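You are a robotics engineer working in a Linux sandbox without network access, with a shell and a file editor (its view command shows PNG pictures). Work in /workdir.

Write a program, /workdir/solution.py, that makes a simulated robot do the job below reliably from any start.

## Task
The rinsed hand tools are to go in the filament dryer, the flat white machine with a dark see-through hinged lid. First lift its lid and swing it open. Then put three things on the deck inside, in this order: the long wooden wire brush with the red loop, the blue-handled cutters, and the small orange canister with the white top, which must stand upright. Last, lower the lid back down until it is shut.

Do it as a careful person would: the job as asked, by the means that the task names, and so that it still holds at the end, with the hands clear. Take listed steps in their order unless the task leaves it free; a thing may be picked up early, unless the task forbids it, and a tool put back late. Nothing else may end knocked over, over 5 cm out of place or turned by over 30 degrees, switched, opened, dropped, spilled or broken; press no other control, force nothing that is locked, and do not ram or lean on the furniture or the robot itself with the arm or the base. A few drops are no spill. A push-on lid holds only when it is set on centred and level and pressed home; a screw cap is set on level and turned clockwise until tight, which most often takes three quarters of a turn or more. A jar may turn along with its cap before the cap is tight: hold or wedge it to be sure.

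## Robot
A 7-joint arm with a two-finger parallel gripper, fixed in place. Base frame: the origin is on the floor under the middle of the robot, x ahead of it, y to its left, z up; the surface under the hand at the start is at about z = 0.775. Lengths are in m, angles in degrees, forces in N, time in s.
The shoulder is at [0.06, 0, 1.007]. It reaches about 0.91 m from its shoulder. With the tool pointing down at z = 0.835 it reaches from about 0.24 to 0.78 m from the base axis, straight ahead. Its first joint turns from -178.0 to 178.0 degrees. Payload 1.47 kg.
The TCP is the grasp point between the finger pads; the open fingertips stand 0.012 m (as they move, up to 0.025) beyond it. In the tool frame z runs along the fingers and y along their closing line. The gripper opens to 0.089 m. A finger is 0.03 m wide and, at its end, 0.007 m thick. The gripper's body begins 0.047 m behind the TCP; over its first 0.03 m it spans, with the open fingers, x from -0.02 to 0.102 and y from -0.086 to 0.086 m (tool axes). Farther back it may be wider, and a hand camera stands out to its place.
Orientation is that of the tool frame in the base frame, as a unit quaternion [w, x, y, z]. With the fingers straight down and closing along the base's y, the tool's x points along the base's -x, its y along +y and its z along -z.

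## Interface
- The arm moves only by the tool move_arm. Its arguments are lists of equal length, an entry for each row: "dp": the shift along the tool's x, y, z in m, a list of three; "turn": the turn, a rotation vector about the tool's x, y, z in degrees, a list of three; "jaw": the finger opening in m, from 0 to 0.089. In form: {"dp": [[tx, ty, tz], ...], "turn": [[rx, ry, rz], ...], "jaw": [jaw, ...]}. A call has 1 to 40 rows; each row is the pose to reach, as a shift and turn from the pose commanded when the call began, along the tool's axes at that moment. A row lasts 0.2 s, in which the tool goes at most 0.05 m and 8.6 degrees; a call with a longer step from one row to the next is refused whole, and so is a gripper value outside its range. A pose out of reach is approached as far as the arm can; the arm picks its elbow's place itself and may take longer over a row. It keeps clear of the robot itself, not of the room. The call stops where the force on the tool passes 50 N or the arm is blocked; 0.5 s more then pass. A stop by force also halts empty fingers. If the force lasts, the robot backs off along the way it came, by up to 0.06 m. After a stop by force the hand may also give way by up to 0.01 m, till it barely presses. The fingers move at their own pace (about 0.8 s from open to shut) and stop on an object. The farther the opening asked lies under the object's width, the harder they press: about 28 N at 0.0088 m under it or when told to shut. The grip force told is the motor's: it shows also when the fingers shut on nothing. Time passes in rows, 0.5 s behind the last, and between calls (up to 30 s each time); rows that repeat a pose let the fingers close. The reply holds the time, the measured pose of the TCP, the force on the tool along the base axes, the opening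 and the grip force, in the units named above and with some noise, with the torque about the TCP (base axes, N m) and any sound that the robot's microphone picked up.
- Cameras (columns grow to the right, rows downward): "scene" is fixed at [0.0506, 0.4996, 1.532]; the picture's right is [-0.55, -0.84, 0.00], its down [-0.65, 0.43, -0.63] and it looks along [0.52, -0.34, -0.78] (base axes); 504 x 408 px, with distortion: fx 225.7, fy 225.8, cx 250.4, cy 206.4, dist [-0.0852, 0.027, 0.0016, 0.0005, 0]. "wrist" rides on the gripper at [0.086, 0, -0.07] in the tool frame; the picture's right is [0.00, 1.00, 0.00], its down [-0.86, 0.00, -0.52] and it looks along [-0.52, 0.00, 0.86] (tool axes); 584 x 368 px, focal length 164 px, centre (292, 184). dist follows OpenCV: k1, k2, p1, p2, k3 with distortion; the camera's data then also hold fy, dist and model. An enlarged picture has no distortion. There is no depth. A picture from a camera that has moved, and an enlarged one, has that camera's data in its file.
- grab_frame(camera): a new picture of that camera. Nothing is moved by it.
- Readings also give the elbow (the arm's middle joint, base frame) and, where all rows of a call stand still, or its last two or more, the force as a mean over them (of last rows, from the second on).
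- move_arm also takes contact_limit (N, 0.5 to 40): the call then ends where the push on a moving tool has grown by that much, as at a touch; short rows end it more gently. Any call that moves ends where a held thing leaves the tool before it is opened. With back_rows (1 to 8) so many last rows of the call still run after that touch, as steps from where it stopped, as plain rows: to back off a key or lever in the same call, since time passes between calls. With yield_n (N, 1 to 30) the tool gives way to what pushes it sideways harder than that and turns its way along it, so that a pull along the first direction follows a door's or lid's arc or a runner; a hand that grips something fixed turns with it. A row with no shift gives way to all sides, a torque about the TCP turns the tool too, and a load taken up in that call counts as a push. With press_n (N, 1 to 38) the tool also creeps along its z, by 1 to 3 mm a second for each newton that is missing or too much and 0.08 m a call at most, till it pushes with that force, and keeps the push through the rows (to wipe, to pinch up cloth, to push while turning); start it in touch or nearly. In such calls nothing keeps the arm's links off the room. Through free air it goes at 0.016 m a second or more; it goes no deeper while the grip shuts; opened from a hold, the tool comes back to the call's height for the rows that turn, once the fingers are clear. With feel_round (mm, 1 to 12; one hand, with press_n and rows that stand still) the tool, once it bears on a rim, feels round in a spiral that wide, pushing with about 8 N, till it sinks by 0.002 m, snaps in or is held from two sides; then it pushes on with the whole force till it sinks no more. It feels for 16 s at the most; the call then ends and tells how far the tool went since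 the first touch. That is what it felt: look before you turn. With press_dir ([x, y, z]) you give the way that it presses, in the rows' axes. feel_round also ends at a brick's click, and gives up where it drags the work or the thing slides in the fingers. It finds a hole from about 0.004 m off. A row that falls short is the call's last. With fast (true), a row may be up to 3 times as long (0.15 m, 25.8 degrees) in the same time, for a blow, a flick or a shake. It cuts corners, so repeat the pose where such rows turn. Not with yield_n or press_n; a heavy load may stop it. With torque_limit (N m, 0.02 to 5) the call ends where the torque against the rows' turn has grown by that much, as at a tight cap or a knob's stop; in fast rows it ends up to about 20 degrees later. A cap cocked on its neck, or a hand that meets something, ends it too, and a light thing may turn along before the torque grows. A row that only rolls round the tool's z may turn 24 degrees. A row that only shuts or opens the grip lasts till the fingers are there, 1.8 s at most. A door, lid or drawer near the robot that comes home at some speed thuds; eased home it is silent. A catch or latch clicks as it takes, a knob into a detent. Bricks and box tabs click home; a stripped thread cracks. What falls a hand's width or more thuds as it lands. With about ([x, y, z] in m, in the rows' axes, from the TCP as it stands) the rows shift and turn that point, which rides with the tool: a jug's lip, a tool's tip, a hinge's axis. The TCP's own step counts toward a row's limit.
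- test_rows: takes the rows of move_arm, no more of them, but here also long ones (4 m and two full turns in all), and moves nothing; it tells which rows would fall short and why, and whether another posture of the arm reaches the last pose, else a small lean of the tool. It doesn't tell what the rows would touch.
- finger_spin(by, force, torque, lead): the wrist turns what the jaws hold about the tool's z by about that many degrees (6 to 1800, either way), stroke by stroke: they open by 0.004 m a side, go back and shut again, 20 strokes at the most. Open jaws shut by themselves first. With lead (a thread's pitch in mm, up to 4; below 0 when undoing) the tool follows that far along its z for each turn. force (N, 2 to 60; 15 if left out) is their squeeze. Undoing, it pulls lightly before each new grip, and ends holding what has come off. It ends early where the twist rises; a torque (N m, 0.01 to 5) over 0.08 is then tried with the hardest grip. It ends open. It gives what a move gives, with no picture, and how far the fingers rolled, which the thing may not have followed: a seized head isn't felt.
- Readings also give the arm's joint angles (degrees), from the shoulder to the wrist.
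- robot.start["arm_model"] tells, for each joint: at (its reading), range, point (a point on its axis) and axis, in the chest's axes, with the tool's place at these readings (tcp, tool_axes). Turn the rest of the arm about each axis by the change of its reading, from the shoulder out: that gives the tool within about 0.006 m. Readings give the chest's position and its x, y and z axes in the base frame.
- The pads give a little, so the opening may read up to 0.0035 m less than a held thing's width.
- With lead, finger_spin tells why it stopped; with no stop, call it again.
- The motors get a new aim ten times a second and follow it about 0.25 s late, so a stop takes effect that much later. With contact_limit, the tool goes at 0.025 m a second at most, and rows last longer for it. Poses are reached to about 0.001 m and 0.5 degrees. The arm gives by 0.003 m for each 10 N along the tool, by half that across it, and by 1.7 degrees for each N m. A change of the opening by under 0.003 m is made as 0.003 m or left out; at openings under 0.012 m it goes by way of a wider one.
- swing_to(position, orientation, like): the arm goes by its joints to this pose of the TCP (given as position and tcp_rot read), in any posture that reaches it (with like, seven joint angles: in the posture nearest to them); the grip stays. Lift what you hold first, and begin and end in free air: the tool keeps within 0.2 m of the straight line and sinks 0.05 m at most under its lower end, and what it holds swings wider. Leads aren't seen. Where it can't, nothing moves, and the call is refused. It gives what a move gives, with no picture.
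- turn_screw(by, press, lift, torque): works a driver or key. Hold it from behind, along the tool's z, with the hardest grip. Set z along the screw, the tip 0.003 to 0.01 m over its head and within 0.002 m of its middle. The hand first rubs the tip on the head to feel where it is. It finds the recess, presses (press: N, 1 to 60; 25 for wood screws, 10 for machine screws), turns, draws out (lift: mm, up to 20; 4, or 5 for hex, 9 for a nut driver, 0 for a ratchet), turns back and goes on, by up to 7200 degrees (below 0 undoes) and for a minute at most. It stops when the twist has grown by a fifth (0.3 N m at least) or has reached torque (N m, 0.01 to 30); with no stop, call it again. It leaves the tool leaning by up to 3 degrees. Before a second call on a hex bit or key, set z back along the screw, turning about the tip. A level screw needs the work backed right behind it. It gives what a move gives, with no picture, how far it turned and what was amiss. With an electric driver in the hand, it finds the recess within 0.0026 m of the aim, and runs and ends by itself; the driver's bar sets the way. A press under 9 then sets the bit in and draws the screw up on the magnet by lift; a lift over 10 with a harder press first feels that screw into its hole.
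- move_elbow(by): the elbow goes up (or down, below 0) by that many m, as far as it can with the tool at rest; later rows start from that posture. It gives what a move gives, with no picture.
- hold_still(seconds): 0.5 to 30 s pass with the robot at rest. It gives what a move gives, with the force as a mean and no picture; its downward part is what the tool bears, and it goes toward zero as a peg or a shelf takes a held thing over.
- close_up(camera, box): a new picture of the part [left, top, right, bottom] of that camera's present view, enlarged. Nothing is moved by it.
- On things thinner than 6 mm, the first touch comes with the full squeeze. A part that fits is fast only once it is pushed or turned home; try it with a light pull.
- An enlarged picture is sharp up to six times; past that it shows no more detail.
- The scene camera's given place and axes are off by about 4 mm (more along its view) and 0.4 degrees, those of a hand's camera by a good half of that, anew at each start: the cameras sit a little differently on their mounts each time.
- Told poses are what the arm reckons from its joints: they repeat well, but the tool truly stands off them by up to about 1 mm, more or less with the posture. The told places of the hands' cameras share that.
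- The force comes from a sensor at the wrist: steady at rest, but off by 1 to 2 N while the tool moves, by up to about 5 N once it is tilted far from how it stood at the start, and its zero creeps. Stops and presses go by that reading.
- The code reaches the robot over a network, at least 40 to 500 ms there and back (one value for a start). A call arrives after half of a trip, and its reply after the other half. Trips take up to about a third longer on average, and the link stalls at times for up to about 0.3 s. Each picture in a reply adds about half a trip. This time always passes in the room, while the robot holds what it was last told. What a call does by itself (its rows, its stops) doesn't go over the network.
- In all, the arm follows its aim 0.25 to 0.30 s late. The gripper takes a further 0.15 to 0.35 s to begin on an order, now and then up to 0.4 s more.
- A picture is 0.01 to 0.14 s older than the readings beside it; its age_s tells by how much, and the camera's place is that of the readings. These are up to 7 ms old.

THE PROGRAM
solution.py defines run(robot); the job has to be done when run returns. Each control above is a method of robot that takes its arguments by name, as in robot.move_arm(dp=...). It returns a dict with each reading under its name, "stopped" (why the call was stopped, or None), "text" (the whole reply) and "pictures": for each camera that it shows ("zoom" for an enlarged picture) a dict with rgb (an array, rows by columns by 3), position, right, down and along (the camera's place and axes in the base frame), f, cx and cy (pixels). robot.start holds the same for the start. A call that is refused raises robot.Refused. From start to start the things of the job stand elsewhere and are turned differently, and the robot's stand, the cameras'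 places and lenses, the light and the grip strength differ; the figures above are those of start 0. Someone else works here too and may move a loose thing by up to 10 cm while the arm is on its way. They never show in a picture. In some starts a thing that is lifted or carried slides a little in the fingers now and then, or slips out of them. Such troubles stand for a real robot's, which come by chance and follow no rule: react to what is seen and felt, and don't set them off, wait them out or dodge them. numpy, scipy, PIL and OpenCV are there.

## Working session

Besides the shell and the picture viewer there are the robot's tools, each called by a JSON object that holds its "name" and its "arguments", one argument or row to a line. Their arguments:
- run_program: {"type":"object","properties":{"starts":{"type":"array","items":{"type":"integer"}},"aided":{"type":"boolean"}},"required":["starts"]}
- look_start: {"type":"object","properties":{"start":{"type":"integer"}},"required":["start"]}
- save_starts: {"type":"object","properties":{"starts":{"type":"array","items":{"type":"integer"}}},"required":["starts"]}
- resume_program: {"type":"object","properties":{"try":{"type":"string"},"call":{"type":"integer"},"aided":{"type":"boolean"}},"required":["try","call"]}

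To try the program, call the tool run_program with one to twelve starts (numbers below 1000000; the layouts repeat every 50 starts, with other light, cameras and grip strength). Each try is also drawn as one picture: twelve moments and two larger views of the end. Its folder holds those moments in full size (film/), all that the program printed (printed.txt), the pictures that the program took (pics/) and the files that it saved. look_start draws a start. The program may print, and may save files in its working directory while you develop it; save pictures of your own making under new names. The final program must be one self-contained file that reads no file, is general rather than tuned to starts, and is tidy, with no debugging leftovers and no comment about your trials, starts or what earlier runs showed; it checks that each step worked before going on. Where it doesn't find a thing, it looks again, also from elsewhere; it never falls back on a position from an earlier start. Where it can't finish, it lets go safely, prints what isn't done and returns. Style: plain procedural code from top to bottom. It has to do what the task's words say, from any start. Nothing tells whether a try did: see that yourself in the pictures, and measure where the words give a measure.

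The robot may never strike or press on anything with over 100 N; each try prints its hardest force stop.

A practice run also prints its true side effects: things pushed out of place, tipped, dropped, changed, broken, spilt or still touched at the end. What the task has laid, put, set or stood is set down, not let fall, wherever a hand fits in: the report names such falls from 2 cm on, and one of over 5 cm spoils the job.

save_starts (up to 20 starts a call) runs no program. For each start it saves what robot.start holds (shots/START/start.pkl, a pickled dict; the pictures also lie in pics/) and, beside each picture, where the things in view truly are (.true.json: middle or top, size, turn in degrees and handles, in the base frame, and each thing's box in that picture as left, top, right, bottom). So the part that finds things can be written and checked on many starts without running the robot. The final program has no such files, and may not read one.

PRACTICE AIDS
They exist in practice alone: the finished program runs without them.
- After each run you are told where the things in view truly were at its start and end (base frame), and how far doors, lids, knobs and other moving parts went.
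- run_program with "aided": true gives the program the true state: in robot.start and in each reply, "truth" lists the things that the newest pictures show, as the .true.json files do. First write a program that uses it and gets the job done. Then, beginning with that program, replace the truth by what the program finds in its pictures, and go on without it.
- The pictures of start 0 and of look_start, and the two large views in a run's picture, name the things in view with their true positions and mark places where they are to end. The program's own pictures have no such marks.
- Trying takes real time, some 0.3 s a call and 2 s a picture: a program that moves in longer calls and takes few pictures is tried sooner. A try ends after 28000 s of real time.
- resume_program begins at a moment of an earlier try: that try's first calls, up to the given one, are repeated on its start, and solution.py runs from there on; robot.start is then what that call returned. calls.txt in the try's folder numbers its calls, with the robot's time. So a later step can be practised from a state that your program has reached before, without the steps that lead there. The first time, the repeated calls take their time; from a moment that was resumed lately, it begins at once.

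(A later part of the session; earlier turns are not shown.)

```bash
cd /workdir && cat src/head.py src/a_kin.py src/a2_looks.py
```

```text
"""Open the filament dryer, lay the brush, the cutters and the canister on its deck, shut it.

Lengths are in m and angles in degrees. A pose is a point p and a matrix R whose columns are axes.
"""
from itertools import product
from types import SimpleNamespace

import cv2
import numpy as np
from scipy.spatial.transform import Rotation

X, Y, UP = np.eye(3)
BENCH = 0.775                       # height of the bench top
JAW_OPEN = 0.089
STRETCHED = 27.0                    # elbow angle at which the arm is as good as straight
SWIVELS = (-80, -60, -40, -20, 0, 25)   # third-joint angles that are tried for each pose
CAMERA = np.array([0.086, 0, -0.07])    # wrist camera in the tool frame
POLE = (-0.1, 0.165)                # the scene camera's pole on the robot's stand

# The dryer's own frame lies on the hinge: x towards the handle, y along the hinge, z up.
HINGE_HEIGHT = 0.052
HANDLE = np.array([0.285, 0, 0.06])
DECK = np.array([0.13, 0, 0.003])  # middle of the deck's top
INSIDE = 0.117                      # half the room inside the lid's walls
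LID_OPEN = 88.0
LID_SUNK = 76.0                     # as far as the open lid sinks back when the deck is loaded

# Colours by hue, the hue's tolerance, least saturation and least brightness.
HUES = {"red": (0, 13, 0.45, 0.25), "orange": (30, 9, 0.76, 0.35), "wood": (34, 12, 0.22, 0.45),
        "brass": (43, 7, 0.6, 0.2), "yellow": (54, 9, 0.52, 0.25),
        "green": (140, 35, 0.38, 0.2), "blue": (220, 16, 0.42, 0.35)}
WOOD = np.array([0.86, 0.715, 0.53])    # the bench top's colour in neutral light
FOUND = 0.6                         # least likeness at which a thing counts as seen
UNKNOWN = 0.25                      # how well a hidden point counts as fitting any colour


class Unfinished(Exception):
    """A step that could not be done."""


# ---------------------------------------------------------------- geometry

def turn(axis, degrees):
    """Rotation matrix about an axis; an array of angles gives a stack of matrices."""
    return Rotation.from_rotvec(np.multiply.outer(np.radians(degrees), axis)).as_matrix()


def heading(yaw):
    return np.array([np.cos(np.radians(yaw)), np.sin(np.radians(yaw)), 0.0])


def yaw_of(R):
    return np.degrees(np.arctan2(R[1, 0], R[0, 0]))


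def wrap(degrees):
    return (degrees + 180) % 360 - 180


def rotation_vector(R):
    return Rotation.from_matrix(R).as_rotvec()


def hand_axes(yaw, lean=0.0, roll=0.0):
    """Tool axes: pointing down with the camera towards yaw, then tipped towards the camera's
    side by lean (about the closing line), then rolled about the level line of yaw."""
    return turn(UP, yaw) @ turn(X, roll) @ turn(Y, -lean) @ np.diag([1.0, -1.0, -1.0])


# ---------------------------------------------------------------- arm model

def load_arm(start):
    model, chest = start["arm_model"], np.array(start["chest position"])
    axes = np.array(model["axis"])
    axes /= np.linalg.norm(axes, axis=1, keepdims=True)
    cross = np.cross(np.eye(3), axes[:, None])
    low, high = np.array(model["range"]).T
    return SimpleNamespace(at=np.array(model["at"]), low=low, high=high, axes=axes, cross=cross,
                           points=np.array(model["point"]) + chest, tcp=np.array(model["tcp"]) + chest,
                           tool=Rotation.from_matrix(np.array(model["tool_axes"]).T).as_matrix())


def forward(arm, q):
    """TCP, tool axes, joint points and joint axes for each row of joint angles."""
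    angle = np.radians(np.atleast_2d(q) - arm.at)[:, :, None, None]
    turns = np.eye(3) + np.sin(angle) * arm.cross + (1 - np.cos(angle)) * (arm.cross @ arm.cross)
    R, shift = np.tile(np.eye(3), (len(angle), 1, 1)), np.zeros((len(angle), 3))
    points, axes = [], []
    for j in range(7):
        points.append(R @ arm.points[j] + shift)
        axes.append(R @ arm.axes[j])
        R = R @ turns[:, j]
        shift = points[-1] - R @ arm.points[j]
    return R @ arm.tcp + shift, R @ arm.tool, np.stack(points, 1), np.stack(axes, 1)


def inverse(arm, p, R, q, rounds, keep_swivel=False):
    """Joint angles for the poses by least joint motion from q (as the robot follows rows), and
    which of them are reached. With keep_swivel the third joint, which swings the elbow, stays."""
    q = np.array(q, float)
    for _ in range(rounds):
        tcp, tool, points, axes = forward(arm, q)
        error = np.hstack([p - tcp, 0.3 * rotation_vector(R @ tool.transpose(0, 2, 1))])
        J = np.concatenate([np.cross(axes, tcp[:, None] - points), 0.3 * axes], 2)
        if keep_swivel:
            J[:, 2] = 0
        step = (J @ np.linalg.solve(J.transpose(0, 2, 1) @ J + 5e-5 * np.eye(6), error[..., None]))[..., 0]
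        q += np.degrees(step * np.minimum(1, 0.4 / (np.abs(step).max(1, keepdims=True) + 1e-9)))
        q[:, 3] = np.maximum(q[:, 3], STRETCHED)
    return q, np.linalg.norm(error, axis=1) < 5e-4


def postures(arm, p, R, swivel):
    """Joint angles for the poses with the third joint at swivel, and which of them are reached."""
    offset = p - arm.points[0]
    bearing = np.degrees(np.arctan2(offset[:, 1], offset[:, 0]))
    hand_yaw = np.degrees(np.arctan2(R[:, 0, 1], -R[:, 1, 1]))
    q = np.zeros((len(p), 7))
    q[:] = 0, 35, 0, 80, 0, 70, 0
    q[:, 0], q[:, 2], q[:, 4], q[:, 6] = bearing - 0.7 * swivel, swivel, -0.5 * swivel, bearing - hand_yaw
    q, reached = inverse(arm, p, R, q, 14, keep_swivel=True)
    q[:, 6] = wrap(q[:, 6])
    return q, reached


def joint_room(arm, q):
    """Degrees left to the nearest joint stop or to the stretched elbow."""
    return np.minimum(np.minimum(q - arm.low, arm.high - q).min(1), 1.3 * (q[:, 3] - STRETCHED))


def arm_balls(arm, q):
    """Centres and radii of balls that cover the links, for each row of joint angles."""
    _, _, points, axes = forward(arm, q)
    shoulder, elbow, wrist = points[:, 1], points[:, 3], points[:, 4]
    forearm = wrist - 0.255 * axes[:, 4]
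    balls = [(shoulder + a * axes[:, 2] + b * axes[:, 1], 0.056)
             for a, b in ((0, 0.08), (0.07, 0.07), (0.13, 0.03), (0.18, 0), (0.225, 0))]
    balls += [(elbow + b * axes[:, 3], 0.048) for b in (-0.09, -0.055, -0.015, 0.025)]
    balls += [(forearm + b * axes[:, 3], 0.048) for b in (-0.085, -0.045, 0)]
    balls += [((elbow + forearm) / 2 - 0.095 * axes[:, 3], 0.045)]
    balls += [(wrist - a * axes[:, 4] + b * axes[:, 5], 0.047)
              for a, b in ((0.2, 0), (0.15, 0), (0.1, -0.02), (0.05, -0.04), (0, -0.045), (0, 0), (0, 0.03))]
    return np.stack([b[0] for b in balls], 1), np.array([b[1] for b in balls])


def hand_balls(jaw):
    """Balls (x, y, z, radius in the tool frame) that cover the hand down to the finger roots."""
    balls = [(0, 0, -0.25, 0.045), (0, 0, -0.21, 0.045), (0, 0, -0.17, 0.045),
             (0.09, 0, -0.078, 0.024), (0.06, 0, -0.115, 0.016), (-0.042, 0, -0.105, 0.024)]
    for side in (-1, 1):
        balls += [(0, side * 0.014, -0.13, 0.038), (0, side * 0.026, -0.1, 0.03), (0, side * 0.028, -0.072, 0.026),
                  (0, side * (0.028 + jaw / 2), -0.056, 0.016), (0, side * (0.009 + jaw / 2), -0.032, 0.012)]
    return np.array(balls)


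def finger_tip(jaw):
    """How far the fingertips stand beyond the TCP at an opening."""
    return 0.0255 - 2.7 * (jaw - 0.019) ** 2


def finger_balls(jaw):
    return np.array([(x, side * (jaw / 2 + 0.004), finger_tip(jaw) - back, 0.005)
                     for side in (-1, 1) for x in (-0.011, 0, 0.011) for back in (0.005, 0.02)])


def distance(solid, points):
    """Signed distance of points from a box, or from an upright cylinder (two half sizes)."""
    local = (points - solid.centre) @ solid.axes
    if len(solid.half) == 2:
        local = np.stack([np.hypot(local[..., 0], local[..., 1]), local[..., 2]], -1)
    outside = np.abs(local) - solid.half
    return np.linalg.norm(np.maximum(outside, 0), axis=-1) + np.minimum(outside.max(-1), 0)


def box(centre, axes, half):
    return SimpleNamespace(centre=np.array(centre), axes=axes, half=np.array(half))


def cylinder(x, y, bottom, radius, height):
    return box([x, y, bottom + height / 2], np.eye(3), [radius, height / 2])


def gap(solids, centres, radii):
    """Least gap between the solids and each row of balls."""
    least = np.full(len(centres), 1.0)
    for solid in solids:
        least = np.minimum(least, (distance(solid, centres) - radii).min(1))
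    return least


def tool_gap(solids, p, R, balls):
    return gap(solids, p[:, None] + balls[:, :3] @ R.transpose(0, 2, 1), balls[:, 3])


# ---------------------------------------------------------------- what the things look like

def chain(points, radius, spacing):
    """Balls along a polyline."""
    points = np.array(points, float)
    along = np.r_[0, np.cumsum(np.linalg.norm(np.diff(points, axis=0), axis=1))]
    steps = np.linspace(0, along[-1], int(along[-1] / spacing) + 2)
    return np.column_stack([np.interp(steps, along, points[:, k]) for k in range(3)] + [0 * steps + radius])


def cutters_handle(side):
    return [(x, side * y, 0) for x, y in ((0.019, 0.013), (0, 0.023), (-0.02, 0.0325), (-0.04, 0.0405), (-0.057, 0.046))]


def line(points, z, spacing):
    return chain([(x, y, z) for x, y in points], 0, spacing)[:, :3]


def rings(radii, z, count, x=0.0, y=0.0):
    angles = np.arange(count) * 2 * np.pi / count
    return np.array([(x + r * np.cos(a), y + r * np.sin(a), z) for r in radii for a in angles])


def patch(xs, ys, z):
    return np.array(list(product(xs, ys, [z])), float)


def square(half, z):
    """Points along the four sides of a square, short of its corners."""
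    return np.vstack(patch([half], np.linspace(-0.095, 0.095, 7), z) @ turn(UP, [0, 90, 180, 270]))


def dryer_patterns():
    """The dryer with its lid shut and with its lid open, about the middle of the deck's top."""
    panel = [("green", 0.1, rings([0.003], -0.008, 5, 0.153, 0.098)), ("red", 0.1, patch((0.164, 0.168, 0.172), [-0.094], -0.008))]
    across, bar, grooves = np.linspace(-0.09, 0.09, 5), np.linspace(-0.04, 0.04, 7), np.linspace(0.059, 0.096, 4)
    shut = [("dark", 0.25, patch(across, across, 0.077)), ("dark", 0.25, square(0.12, 0.077)), ("dark", -0.25, square(0.126, 0.077)),
            ("dark", 0.15, patch((0.152, 0.158), bar, 0.057)), ("dark", -0.15, patch([0.164], bar, 0.057)),
            ("wood", 0.15, square(0.15, 0.077))]
    deck = [("pale", 0.3, square(0.119, 0)), ("pale", -0.2, square(0.127, 0)),
            ("dark", 0.3, rings(grooves, 0, 12)), ("pale", 0.2, rings(grooves + 0.006, 0, 12))]
    return panel + shut, panel + deck


def spool_pattern():
    return [("dark", 0.5, rings([0.008, 0.021], 0.066, 10)), ("dark", -0.3, rings([0.032], 0.066, 16)),
            ("wood", 0.5, rings([0.034, 0.083, 0.093], 0.066, 16))]


def bottle_pattern():
    body = [rings([radius], z, 10) for radius, z in ((0.033, 0.015), (0.034, 0.06), (0.033, 0.1), (0.013, 0.155))]
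    return [("pale", 1, np.vstack(body)), ("pale", -0.6, rings([0.055], 0, 20))]


def brush_patterns():
    """The brush with its label up, and with its label down, when the handle hides most of the loop."""
    outer = line([(-0.091, -0.011), (-0.086, -0.017), (-0.072, -0.019), (-0.056, -0.0156), (-0.047, -0.01)], 0.007, 0.005)
    inner = line([(-0.034, 0.002), (-0.048, 0), (-0.08, -0.0015), (-0.089, -0.004)], 0.008, 0.007)
    around = line([(-0.04, 0.012), (-0.098, 0.008), (-0.098, -0.024), (-0.06, -0.027), (-0.008, -0.004), (-0.008, 0.022), (-0.03, 0.024)], 0.007, 0.012)
    bristles = patch(np.linspace(0.054, 0.096, 5), (-0.013, -0.021), 0)
    up = [("red", 0.2, rings([0.004], 0.009, 6, -0.022, 0.011)), ("red", 0.35, np.vstack([outer, inner])), ("red", -0.6, around),
          ("yellow", 0.2, patch((-0.002, 0.012), (-0.002, 0.001, 0.004), 0.006)), ("brass", 0.1, bristles),
          ("yellow", -0.3, patch((-0.01, 0.005, 0.02), (-0.01, 0.012), 0.006)),
          ("wood", 0.15, line([(0.02, 0.001), (0.1, -0.002)], 0.006, 0.012))]
    handle = line([(-0.1, -0.001), (0.01, 0.001), (0.103, -0.002)], -0.006, 0.012)
    down = [("red", 0.22, rings([0.002], 0.009, 6, -0.022, 0.014)), ("red", 0.28, outer), ("red", -0.6, around),
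            ("brass", 0.25, bristles), ("brass", -0.3, patch((0.035, 0.075, 0.112), (-0.034, 0.002), 0)),
            ("wood", 0.25, handle)]
    return up, down


def cutters_pattern():
    handles = [chain(cutters_handle(side), 0, 0.009)[:, :3] + 0.003 * UP for side in (1, -1)]
    inside, beside = ([handle + offset * Y for handle in handles for offset in (-far, far)] for far in (0.003, 0.0095))
    return [("blue", 0.8, np.vstack(inside)), ("blue", -0.6, np.vstack(beside)),
            ("dark", 0.2, patch((0.025, 0.029, 0.042, 0.047), (-0.005, 0.005), 0.002))]


def canister_patterns():
    """The standing canister, told by its cap's outline or by the holes in it, and the toppled one."""
    cap, holes = rings([0.005, 0.0185], 0.026, 12), rings([0.0122], 0.026, 16)
    by_outline = [("white", 0.68, cap), ("white", -1.05, rings([0.027], 0.026, 24)), ("speck", 0.32, holes[::2]), ("speck", -0.7, cap)]
    by_holes = [("white", 0.35, cap), ("speck", 0.65, holes[::2]), ("speck", -0.5, holes[1::2]), ("speck", -0.7, cap)]
    return [by_outline, by_holes], []
```

```bash
cd /workdir && cat src/b_move.py src/v_match.py
```

```text
# ---------------------------------------------------------------- the things and the room

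def resting(patterns, axes, height, *grips, is_round=False):
    """A way to lie: how it looks, the thing's axes at yaw 0, its origin's height, and its grips. A grip
    is a point (x, y, z), the direction of the part there, how far the pads turn the thing, and a cost."""
    return SimpleNamespace(patterns=patterns, axes=axes, height=height, grips=np.array(grips, float), is_round=is_round)


def shapes():
    """The three things, each in its own frame, with the balls that cover it and its ways to lie."""
    (label_up, label_down), (standing, toppled) = brush_patterns(), canister_patterns()
    brush = SimpleNamespace(
        name="brush", jaw=0.046, widths=(0.008, 0.034), rolls=(-15, -10, -5, 0, 5, 10, 15), lean_cost=0.0002,
        balls=np.vstack([chain([(-0.097, 0, 0), (0.099, 0, 0)], 0.008, 0.014),
                         chain([(0.05, -0.017, 0), (0.095, -0.017, 0)], 0.008, 0.014),
                         chain([(-0.075, -0.011, 0.003), (-0.055, -0.009, 0.003)], 0.007, 0.03)]),
        rests=[resting([label_up], np.eye(3), 0.008, (0.012, 0, 0, 0, 0, 0), (-0.05, -0.002, 0, 0, -12, 0.5)),
               resting([label_down], turn(X, 168), 0.013, (0.012, 0, 0, 0, 0, 0))])
    cutters = SimpleNamespace(
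        name="cutters", jaw=0.038, widths=(0.005, 0.02), rolls=(-5, 0, 5), lean_cost=0.0006,
        balls=np.vstack([chain(cutters_handle(1), 0.005, 0.01), chain(cutters_handle(-1), 0.005, 0.01),
                         chain([(0.03, 0, 0), (0.055, 0, 0)], 0.007, 0.01)]),
        rests=[resting([cutters_pattern()], np.eye(3), 0.005, *[(-0.012, side * 0.03, 0, skew - side * 25.5, skew, abs(skew) / 15)
                                           for side in (1, -1) for skew in (0, -24, 24)])])
    canister = SimpleNamespace(
        name="canister", jaw=0.08, widths=(0.036, 0.05), rolls=(0,), lean_cost=0.0003,
        balls=np.array([(0.012 * np.cos(a), 0.012 * np.sin(a), z, 0.012) for a in np.arange(6) * np.pi / 3
                        for z in (-0.014, 0.014)]),
        rests=[resting(standing, np.eye(3), 0.026, *[(0, 0, 0.003, yaw, 0, 0) for yaw in range(0, 180, 20)], is_round=True)])
    return brush, cutters, canister


def lying(shape, rest, x, y, floor, yaw):
    """A thing as it lies on a level floor."""
    return SimpleNamespace(shape=shape, rest=rest, floor=floor, yaw=yaw,
                           p=np.array([x, y, floor + rest.height]), R=turn(UP, yaw) @ rest.axes)


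def placed(balls, p, R):
    return np.column_stack([p + balls[:, :3] @ R.T, balls[:, 3]])


def ball_solids(balls):
    return [cylinder(x, y, z - r, r, 2 * r) for x, y, z, r in balls]


def lid_axes(dryer, angle):
    return dryer.R @ turn(Y, -np.asarray(angle, float))


def dryer_solids(dryer):
    return [box(dryer.p + dryer.R @ (0.13, 0, -0.027), dryer.R, (0.128, 0.125, 0.025)),
            box(dryer.p + dryer.R @ (0.286, 0, -0.02), dryer.R, (0.024, 0.125, 0.032))]


def lid_solids(dryer, angle):
    lid = lid_axes(dryer, angle)
    return [box(dryer.p + lid @ (0.13, 0, 0.04), lid, (0.125, 0.124, 0.041)),
            box(dryer.p + lid @ (0.272, 0, 0.06), lid, (0.019, 0.049, 0.006))]


def thing_solids(job, but=None):
    return [solid for thing in job.seen.values() if thing.shape is not but
            for solid in ball_solids(placed(thing.shape.balls, thing.p, thing.R))]


def room(job, lid=None):
    """Everything to keep off, apart from the bench top and the three things. With lid, the lid
    stands at that angle and its handle is left out. The open lid may have sunk back a little."""
    solids = job.stand + job.spools + job.bottles
    if job.dryer is None:
        return solids
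    solids = solids + dryer_solids(job.dryer)
    if lid is not None:
        return solids + lid_solids(job.dryer, lid)[:1]
    angles = {job.lid, min(job.lid, max(LID_SUNK, job.lid - job.sunk))}
    return solids + [solid for angle in angles for solid in lid_solids(job.dryer, angle)]


# ---------------------------------------------------------------- moving

def measured(job):
    w, x, y, z = job.reply["tcp_rot"]
    return np.array(job.reply["position"]), Rotation.from_quat([x, y, z, w]).as_matrix()


def note(job, reply, aim=None):
    """Take in a reply and keep track of the commanded pose. Tells whether the move ran to its end."""
    job.reply, job.q = reply, np.array(reply["joint angles"])
    whole = not reply["stopped"] and not any(key.startswith("out of reach") for key in reply)
    job.p, job.R = aim if whole and aim else measured(job)
    return whole


def glide(job, poses, step=0.03, **options):
    """Move the tool through the poses on straight lines."""
    rows, (p0, R0) = [], (job.p, job.R)
    for p, R in poses:
        twist = rotation_vector(R0.T @ R)
        count = int(max(np.linalg.norm(p - p0) / step, np.degrees(np.linalg.norm(twist)) / 6)) + 1
        rows += [(p0 + (p - p0) * t, R0 @ Rotation.from_rotvec(twist * t).as_matrix())
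                 for t in np.arange(1, count + 1) / count]
        p0, R0 = p, R
    for first in range(0, len(rows), 40):
        part = rows[first:first + 40]
        reply = job.robot.move_arm(dp=[(job.R.T @ (p - job.p)).tolist() for p, _ in part],
                                   turn=[np.degrees(rotation_vector(job.R.T @ R)).tolist() for _, R in part],
                                   jaw=[job.jaw] * len(part), **options)
        if not note(job, reply, part[-1]):
            return False
    return True


def set_jaw(job, opening):
    """Open or shut the fingers and give the width at which they stand."""
    job.jaw = float(opening)
    glide(job, [(job.p, job.R)])
    return job.reply["gripper_width"]


def bench_solid():
    return box((0, 0, BENCH - 1), np.eye(3), (5, 5, 1))


def route_gaps(job, q, solids):
    """Gaps of the links and of the hand with its load, for each row of joint angles."""
    p, R, _, _ = forward(job.arm, q)
    balls = np.vstack([hand_balls(job.jaw), finger_balls(job.jaw)[::2], job.load])
    return np.column_stack([gap(solids, *arm_balls(job.arm, q)), tool_gap(solids, p, R, balls)])


def route(job, goal):
    """Joint waypoints to the goal posture that keep the arm, the hand and its load clear."""
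    solids = room(job) + thing_boxes(job) + [bench_solid()]
    ends = np.array([job.q, goal])
    wanted = np.minimum((0.035, 0.025), route_gaps(job, ends, solids).min(0) - 0.002)
    t = np.linspace(0, 1, 9)[1:, None]
    middle = np.array([job.q + (goal - job.q) / 3, goal - (goal - job.q) / 3])
    spread, random = np.full((2, 7), 14.0), np.random.default_rng(0)
    best, tries = None, middle[None]
    for generation in range(9):
        corners = np.concatenate([np.tile(ends[0], (len(tries), 1, 1)), tries, np.tile(ends[1], (len(tries), 1, 1))], 1)
        q = corners[:, :-1, None] + np.diff(corners, axis=1)[:, :, None] * t
        lack = np.maximum(wanted - route_gaps(job, q.reshape(-1, 7), solids), 0).reshape(len(tries), -1)
        length = np.linalg.norm(np.diff(corners, axis=1) * (1, 1, 0.7, 1, 0.5, 0.7, 0.2), axis=2).sum(1)
        order = np.argsort(length + 2000 * lack.sum(1) + 20000 * lack.max(1))
        best, worst_lack = tries[order[0]], lack[order[0]].max()
        if worst_lack < 0.001 and (generation == 0 or generation >= 4):
            break
        if generation:
            middle, spread = tries[order[:12]].mean(0), tries[order[:12]].std(0) + 2
        tries = np.vstack([best[None], middle + spread * random.standard_normal((120, 2, 7))])
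        tries = np.clip(tries, job.arm.low + 8, job.arm.high - 8)
        tries[..., 3] = np.maximum(tries[..., 3], STRETCHED + 6)
    if worst_lack > 0.012:
        return None
    return [goal] if generation == 0 else [*best, goal]


def thing_boxes(job, but=None):
    boxes = []
    for thing in job.seen.values():
        if thing.shape is not but:
            balls = thing.shape.balls
            low, high = (balls[:, :3] - balls[:, 3:]).min(0), (balls[:, :3] + balls[:, 3:]).max(0)
            boxes.append(box(thing.p + thing.R @ (low + high) / 2, thing.R, (high - low) / 2))
    return boxes


def travel(job, goal):
    """Swing through free air to a posture, in legs short enough to follow the checked route."""
    corners = route(job, goal)
    if corners is None:
        return False
    for corner in corners:
        start = job.q
        legs = int(np.abs(corner - start)[:6].max() / 30) + 1
        for t in np.arange(1, legs + 1) / legs:
            q = start + (corner - start) * t
            p, R, _, _ = forward(job.arm, q)
            x, y, z, w = Rotation.from_matrix(R[0]).as_quat().tolist()
            try:
                reply = job.robot.swing_to(position=p[0].tolist(), orientation=[w, x, y, z], like=q.tolist())
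            except job.robot.Refused as e:
                debug('refused', e)
                return False
            if not note(job, reply, (p[0], R[0])):
                return False
    debug_swing(job, q)
    return True


# ---------------------------------------------------------------- choosing among ways to move

def shortfall(value, least, plenty):
    """Cost that grows from 0 at plenty to 1 at least, and is endless below that."""
    return np.where(value < least, np.inf, (np.maximum(plenty - value, 0) / (plenty - least)) ** 2)


def rate(job, stages, swivel):
    """Cost of each way through the stages, and the posture in which it begins. A stage holds the
    poses of all ways, and the solids that the links and the hand must miss there."""
    cost, ways = np.full(len(swivel), np.inf), np.arange(len(swivel))
    first, reached = postures(job.arm, stages[0].p, stages[0].R, swivel)
    q, worst = first, np.zeros((len(swivel), 3))
    for stage in stages:
        p, R = stage.p[ways], stage.R[ways]
        if stage is not stages[0]:
            q, reached = inverse(job.arm, p, R, q, 6)
        solids = stage.solids + [bench_solid()]
        worst = np.maximum(worst, np.column_stack([
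            shortfall(np.where(reached, joint_room(job.arm, q), 0), 4, 25),
            2 * shortfall(gap(solids, *arm_balls(job.arm, q)), 0.012, 0.055),
            2 * shortfall(tool_gap(solids, p, R, hand_balls(stage.jaw)), 0.003, 0.025)]))
        fit = np.isfinite(worst).all(1)
        ways, q, worst = ways[fit], q[fit], worst[fit]
        if not len(ways):
            return cost, first
    cost[ways] = worst.sum(1) + 0.003 * np.abs(swivel[ways])
    return cost, first


def stage(p, R, solids, jaw=JAW_OPEN):
    return SimpleNamespace(p=p + np.zeros((len(R), 3)), R=R, solids=solids, jaw=jaw)


def grid(*choices):
    """All combinations of the choices, as one array for each."""
    return np.array(list(product(*choices)), float).T


def effort(job, q):
    return 0.001 * np.abs(q - job.q)[:, :6].sum(1) + 0.0005 * np.abs(q - job.q)[:, 6]


def travel_to_best(job, cost, first):
    """Go to where the cheapest way that has a route begins, and give that way's index."""
    for way in np.argsort(cost)[:4]:
        if np.isfinite(cost[way]) and travel(job, first[way]):
            return way
    return None


def go_and_view(job, target, distance, yaws=range(0, 360, 30)):
    """Bring the wrist camera to look down on a point from that far, as squarely as it can."""
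    yaw, slant, dip, swivel = grid(yaws, (-30, -15, 0, 15), (5, 20), SWIVELS)
    R = hand_axes(yaw, dip - slant + 10)
    eye = target + distance * (turn(UP, yaw) @ turn(Y, slant) @ UP)
    cost, first = rate(job, [stage(eye - R @ CAMERA, R, room(job) + thing_boxes(job))], swivel)
    return travel_to_best(job, cost + effort(job, first) + 0.02 * np.abs(slant) + 0.01 * dip, first) is not None


# ---------------------------------------------------------------- finding patterns in pictures

def ramp(value, low, high):
    return np.clip((value - low) / (high - low), 0, 1)


def colour_maps(rgb):
    """How well each pixel fits each colour (0 to 1), once the light is evened out by the bench's wood."""
    rgb = rgb.astype(np.float32) / 255
    hue, vivid, light = cv2.split(cv2.cvtColor(rgb, cv2.COLOR_RGB2HSV))
    wood = (np.abs(hue - 34) < 18) & (vivid > 0.18) & (vivid < 0.65) & (light > 0.35) & (light < 0.99)
    if wood.mean() > 0.02:
        rgb *= WOOD / np.median(rgb[wood & (light >= np.median(light[wood]))], axis=0)
    hue, vivid, light = cv2.split(cv2.cvtColor(rgb, cv2.COLOR_RGB2HSV))
    maps = {name: ramp(np.abs(wrap(hue - middle)), 1.6 * width, width) * ramp(vivid, least - 0.12, least)
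            * ramp(light, darkest - 0.12, darkest) for name, (middle, width, least, darkest) in HUES.items()}
    maps["wood"] *= 1 - maps["orange"]
    maps["white"] = ramp(vivid, 0.2, 0.1) * ramp(light, 0.58, 0.74)
    maps["pale"] = ramp(vivid, 0.26, 0.16) * ramp(light, 0.35, 0.5)
    maps["dark"] = ramp(light, 0.55, 0.32)
    smooth = cv2.GaussianBlur(light, (3, 3), 0.6)
    maps["speck"] = ramp(cv2.morphologyEx(smooth, cv2.MORPH_BLACKHAT, np.ones((7, 7))), 0.025, 0.08)
    return maps


def pixels(view, points):
    """Columns and rows at which points show."""
    right, down, depth = np.moveaxis((points - view.eye) @ view.axes, -1, 0).astype(np.float32)
    scale = view.f / np.maximum(depth, 0.001)
    return view.cx + right * scale, view.cy + down * scale


def take_in(job, picture):
    """A wrist picture as colour maps, in which the hand itself counts as unknown."""
    axes = np.array([picture["right"], picture["down"], picture["along"]]).T
    view = SimpleNamespace(eye=picture["position"] + axes @ job.camera_offset, axes=axes, f=picture["f"],
                           cx=picture["cx"] - 0.5, cy=picture["cy"] - 0.5, maps=colour_maps(picture["rgb"]))
    (p, R), jaw = measured(job), job.reply["gripper_width"]
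    parts = [[(x, y, z) for x, z in ((0.026, -0.047), (-0.05, -0.04), (0.06, -0.072)) for y in (-0.09, 0.09)]]
    parts += [[(x, side * (jaw / 2 + out), z) for x in (-0.016, 0.016)
               for out, z in ((0, finger_tip(jaw)), (0.009, finger_tip(jaw)), (-0.002, -0.05), (0.045, -0.05))]
              for side in (-1, 1)]
    for part in parts:
        outline = cv2.convexHull(np.column_stack(pixels(view, p + np.array(part) @ R.T)).astype(np.int32))
        for image in view.maps.values():
            cv2.fillConvexPoly(image, outline, UNKNOWN)
    return view


def look(job):
    return take_in(job, debug_shot(job, 'look')["pictures"]["wrist"])


def sample(view, colour, points):
    return cv2.remap(view.maps[colour], *pixels(view, points), cv2.INTER_LINEAR, borderValue=UNKNOWN)


def likeness(view, pattern, p, R):
    """How well a pattern fits at each pose, 1 at best. A pattern lists colours, each with a weight
    (below 0 where the colour must not show) and its points in the thing's frame."""
    return sum(weight * sample(view, colour, p[:, None] + points @ R.transpose(0, 2, 1)).mean(1)
               for colour, weight, points in pattern)


def scan(view, pattern, axes, middle, reach, cell, yaws):
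    """Try the pattern at each yaw all over a level square. Gives the places tried, and for each
    the best likeness and its yaw."""
    margin = int(max(np.linalg.norm(points, axis=1).max() for _, _, points in pattern) / cell) + 2
    size = 2 * int(reach / cell) + 1
    steps = (np.arange(size + 2 * margin) - size // 2 - margin) * cell
    plane = middle + np.stack([*np.meshgrid(steps, steps, indexing="ij"), np.zeros(2 * steps.shape)], -1)
    layers, scores = {}, np.zeros((len(yaws), size, size), np.float32)
    for score, R in zip(scores, turn(UP, yaws) @ axes):
        for group, (colour, weight, points) in enumerate(pattern):
            for i, j, k in np.rint(points @ R.T / (cell, cell, 2 * cell)).astype(int) + (margin, margin, 0):
                if (group, k) not in layers:
                    layer = cv2.GaussianBlur(sample(view, colour, plane + 2 * cell * k * UP), (3, 3), 0.7)
                    layers[group, k] = layer * (weight / len(points))
                score += layers[group, k][i:i + size, j:j + size]
    return plane[margin:-margin, margin:-margin], scores.max(0), np.asarray(yaws)[scores.argmax(0)]


def refine(view, pattern, p, R, spread):
    """Draw a pose onto the pattern's best fit nearby. The spread says how far to try shifts along
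    and turns about x, y and z."""
    random, spread = np.random.default_rng(0), np.array(spread, float)
    middle, width = np.zeros(6), np.ones(6)
    for _ in range(8):
        tries = middle + width * random.standard_normal((200, 6))
        moves = tries * spread
        score = likeness(view, pattern, p + moves[:, :3], Rotation.from_rotvec(np.radians(moves[:, 3:])).as_matrix() @ R)
        best = tries[np.argsort(-score)[:20]]
        middle, width = best.mean(0), 1.2 * best.std(0) + 0.03
    p, R = p + (middle * spread)[:3], Rotation.from_rotvec(np.radians(middle * spread)[3:]).as_matrix() @ R
    return SimpleNamespace(p=p, R=R, score=likeness(view, pattern, p[None], R[None])[0])


def matches(view, pattern, middle, reach, cell, yaws, axes=np.eye(3), count=4, allowed=None):
    """The best few distinct fits of a pattern at the height of middle and within reach of it."""
    places, score, yaw = scan(view, pattern, axes, middle, reach, cell, yaws)
    if allowed is not None:
        score[~allowed(places)] = -1
    found = []
    while len(found) < count and score.max() > 0:
        best = np.unravel_index(score.argmax(), score.shape)
        spread = (cell, cell, 0, 0, 0, 3)
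        found.append(refine(view, pattern, places[best], turn(UP, yaw[best]) @ axes, spread))
        score[np.linalg.norm(places - places[best], axis=-1) < 8 * cell] = -1
    return sorted(found, key=lambda match: -match.score)
```

```bash
cd /workdir && cat src/c_find.py
```

```text
# ---------------------------------------------------------------- looking for the dryer and the things

def deck_middle(job):
    return job.dryer.p + job.dryer.R @ DECK


def from_base(places):
    return np.hypot(places[..., 0], places[..., 1])


def set_dryer(job, middle, axes):
    job.dryer = SimpleNamespace(p=middle - axes @ DECK, R=axes)
    debug_dryer(job)


def view_shut_dryer(job, middle, yaws=range(0, 360, 30)):
    """Look straight down on the lid and measure the dryer. Gives the view, if it shows it shut."""
    if not go_and_view(job, middle + 0.08 * UP, 0.3, yaws):
        return None
    view = look(job)
    found = matches(view, dryer_patterns()[0], middle, 0.11, 0.004, range(0, 360, 4), count=2)
    debug('shut dryer', [match.score for match in found])
    if not found or found[0].score < 0.66:
        return None
    set_dryer(job, found[0].p, found[0].R)
    return view


def align_camera(job, view):
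    """The camera sits a little off its told place, so the dryer seems to shift when it is seen
    again with the hand turned round. Correct both the camera's place and the dryer's."""
    before, axes = deck_middle(job), job.dryer.R
    other = view_shut_dryer(job, before, yaw_of(job.R) + np.arange(120, 241, 30))
    if other is not None:
        job.camera_offset = np.linalg.pinv((other.axes - view.axes)[:2]) @ (before - deck_middle(job))[:2]
        shift = other.axes @ job.camera_offset * (1, 1, 0)
        set_dryer(job, deck_middle(job) + shift, turn(UP, yaw_of(axes @ job.dryer.R.T) / 2) @ job.dryer.R)
        find_obstacles(job, other, before, 0.6)
        debug('camera', job.camera_offset)


def find_dryer(job, view):
    """Make out the dryer from afar, looking round if need be. Gives a view of it from above."""
    level = (BENCH + HINGE_HEIGHT + DECK[2]) * UP
    for bearing in (0, 50, -50, 100, -100, None):
        guesses = matches(view, dryer_patterns()[0], 0.3 * X + level, 0.7, 0.01, range(0, 360, 10), count=3,
                          allowed=lambda places: np.abs(from_base(places) - 0.6) < 0.3)
        debug('guesses', [(match.p, match.score) for match in guesses])
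        for guess in guesses:
            above = view_shut_dryer(job, guess.p) if guess.score > 0.33 else None
            if above is not None:
                return above
        if bearing is not None and go_and_view(job, 0.5 * heading(bearing) + level, 0.45):
            view = look(job)
    raise Unfinished("the dryer was not found, so nothing was moved")


def find_obstacles(job, view, middle, reach):
    """Note the spools and bottles that stand round a point. Of two sightings the clearer one counts."""
    for known, pattern, least, radius, height in ((job.spools, spool_pattern(), 0.8, 0.1, 0.068),
                                                  (job.bottles, bottle_pattern(), 0.72, 0.04, 0.162)):
        for match in matches(view, pattern, np.r_[middle[:2], BENCH], reach, 0.006, [0], count=10,
                             allowed=lambda places: ~over_dryer(job, places, 0.03) & (from_base(places) > 0.25)):
            solid = cylinder(*match.p, radius, height)
            solid.clarity = match.score - 0.3 * np.linalg.norm(match.p - view.eye)
            same = [other for other in known if np.linalg.norm(other.centre - solid.centre) < 1.7 * radius]
            if match.score > least and all(other.clarity < solid.clarity for other in same):
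                known[:] = [other for other in known if all(other is not old for old in same)] + [solid]
                debug('obstacle', radius, job.dryer.R.T @ (match.p - job.dryer.p), round(float(match.score), 2))


def over_dryer(job, places, margin=0.0):
    return distance(dryer_solids(job.dryer)[0], places * (1, 1, 0) + (BENCH + 0.025) * UP) < margin


def find(job, view, shape, middle, reach, least=FOUND):
    """The thing as it lies on the bench or on the deck within reach of a point, or None."""
    def free(places):
        blocked = gap(job.spools + job.bottles, places.reshape(-1, 1, 3), 0).reshape(places.shape[:2]) < 0
        return over_dryer(job, places) if floor > BENCH else ~over_dryer(job, places) & ~blocked

    best, best_score = None, least
    for rest, floor in product(shape.rests, (BENCH, deck_middle(job)[2])):
        level, yaws = np.r_[middle[:2], floor + rest.height], range(0, 45, 9) if rest.is_round else range(0, 360, 6)
        for pattern in rest.patterns:
            for match in matches(view, pattern, level, reach, 0.003, yaws, rest.axes, allowed=free):
                if match.score > best_score:
                    yaw = 0 if rest.is_round else yaw_of(match.R @ rest.axes.T)
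                    best, best_score = lying(shape, rest, *match.p[:2], floor, yaw), match.score
    debug_found(job, shape, best, best_score)
    return best


def remember(job, thing):
    job.seen[thing.shape.name] = thing
    job.last_seen[thing.shape.name] = thing.p


def sight(job, view, thing):
    """Find a thing again near where it lay, or else forget where it lay."""
    now = find(job, view, thing.shape, thing.p, 0.13)
    if now is None:
        del job.seen[thing.shape.name]
    else:
        remember(job, now)
    return now


def take_stock(job, view, middle, reach):
    """Note the things that show round a point."""
    for shape in job.shapes:
        thing = find(job, view, shape, middle, reach)
        if thing is not None:
            remember(job, thing)


def overview(job, place):
    """Look down on a part of the bench and note what stands and lies there."""
    if go_and_view(job, np.r_[place[:2], BENCH], 0.38):
        view = look(job)
        find_obstacles(job, view, place, 0.4)
        take_stock(job, view, place, 0.32)


def search(job, shape):
    """Look for a thing from above: first where it was last, then all round the dryer."""
    places = [deck_middle(job) + job.dryer.R @ (u, v, 0) for u, v in
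              ((0.1, 0.32), (0.1, -0.32), (0.3, 0.1), (-0.05, 0.2), (0.25, 0.45), (0.05, 0), (0.1, 0.6))]
    if shape.name in job.last_seen:
        last = job.last_seen[shape.name]
        places = [last] + sorted(places, key=lambda place: np.linalg.norm(place - last))
    for place in places:
        overview(job, place)
        if shape.name in job.seen:
            return job.seen[shape.name]
    raise Unfinished(f"the {shape.name} could not be found")


def survey(job):
    """Find the dryer, the three things and what stands near them."""
    first = take_in(job, job.robot.start["pictures"]["wrist"])
    above = find_dryer(job, first)
    for view in (first, above):
        find_obstacles(job, view, deck_middle(job), 0.6)
    align_camera(job, above)
    for shape in job.shapes:
        if shape.name not in job.seen:
            search(job, shape)
    overview(job, job.seen[job.shapes[0].name].p)


def look_at_deck(job):
    """Look into the dryer and note what lies there. Tells whether the deck shows."""
    if not go_and_view(job, deck_middle(job) + job.dryer.R @ (0.02, 0, 0), 0.27):
        return False
    view = look(job)
    deck = refine(view, dryer_patterns()[1], deck_middle(job), job.dryer.R, (0.003, 0.003, 0, 0, 0, 1))
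    debug('deck', deck.score)
    if deck.score < 0.5:
        return False
    set_dryer(job, deck.p, job.dryer.R)
    job.seen = {name: thing for name, thing in job.seen.items() if not on_deck(thing)}
    take_stock(job, view, deck.p, 0.24)
    return True


def glance_at_deck(job):
    """See, past the held thing, whether what lies on the deck has been moved."""
    view = look(job)
    for thing in list(job.seen.values()):
        now = find(job, view, thing.shape, thing.p, 0.13, 0.8) if on_deck(thing) else None
        if now is not None:
            remember(job, now)


def all_inside(job):
    """Whether the lid shows shut and none of the things lies outside."""
    view = view_shut_dryer(job, deck_middle(job))
    if view is None:
        return False
    job.seen = {}
    take_stock(job, view, deck_middle(job), 0.3)
    return all(on_deck(thing) for thing in job.seen.values())
```

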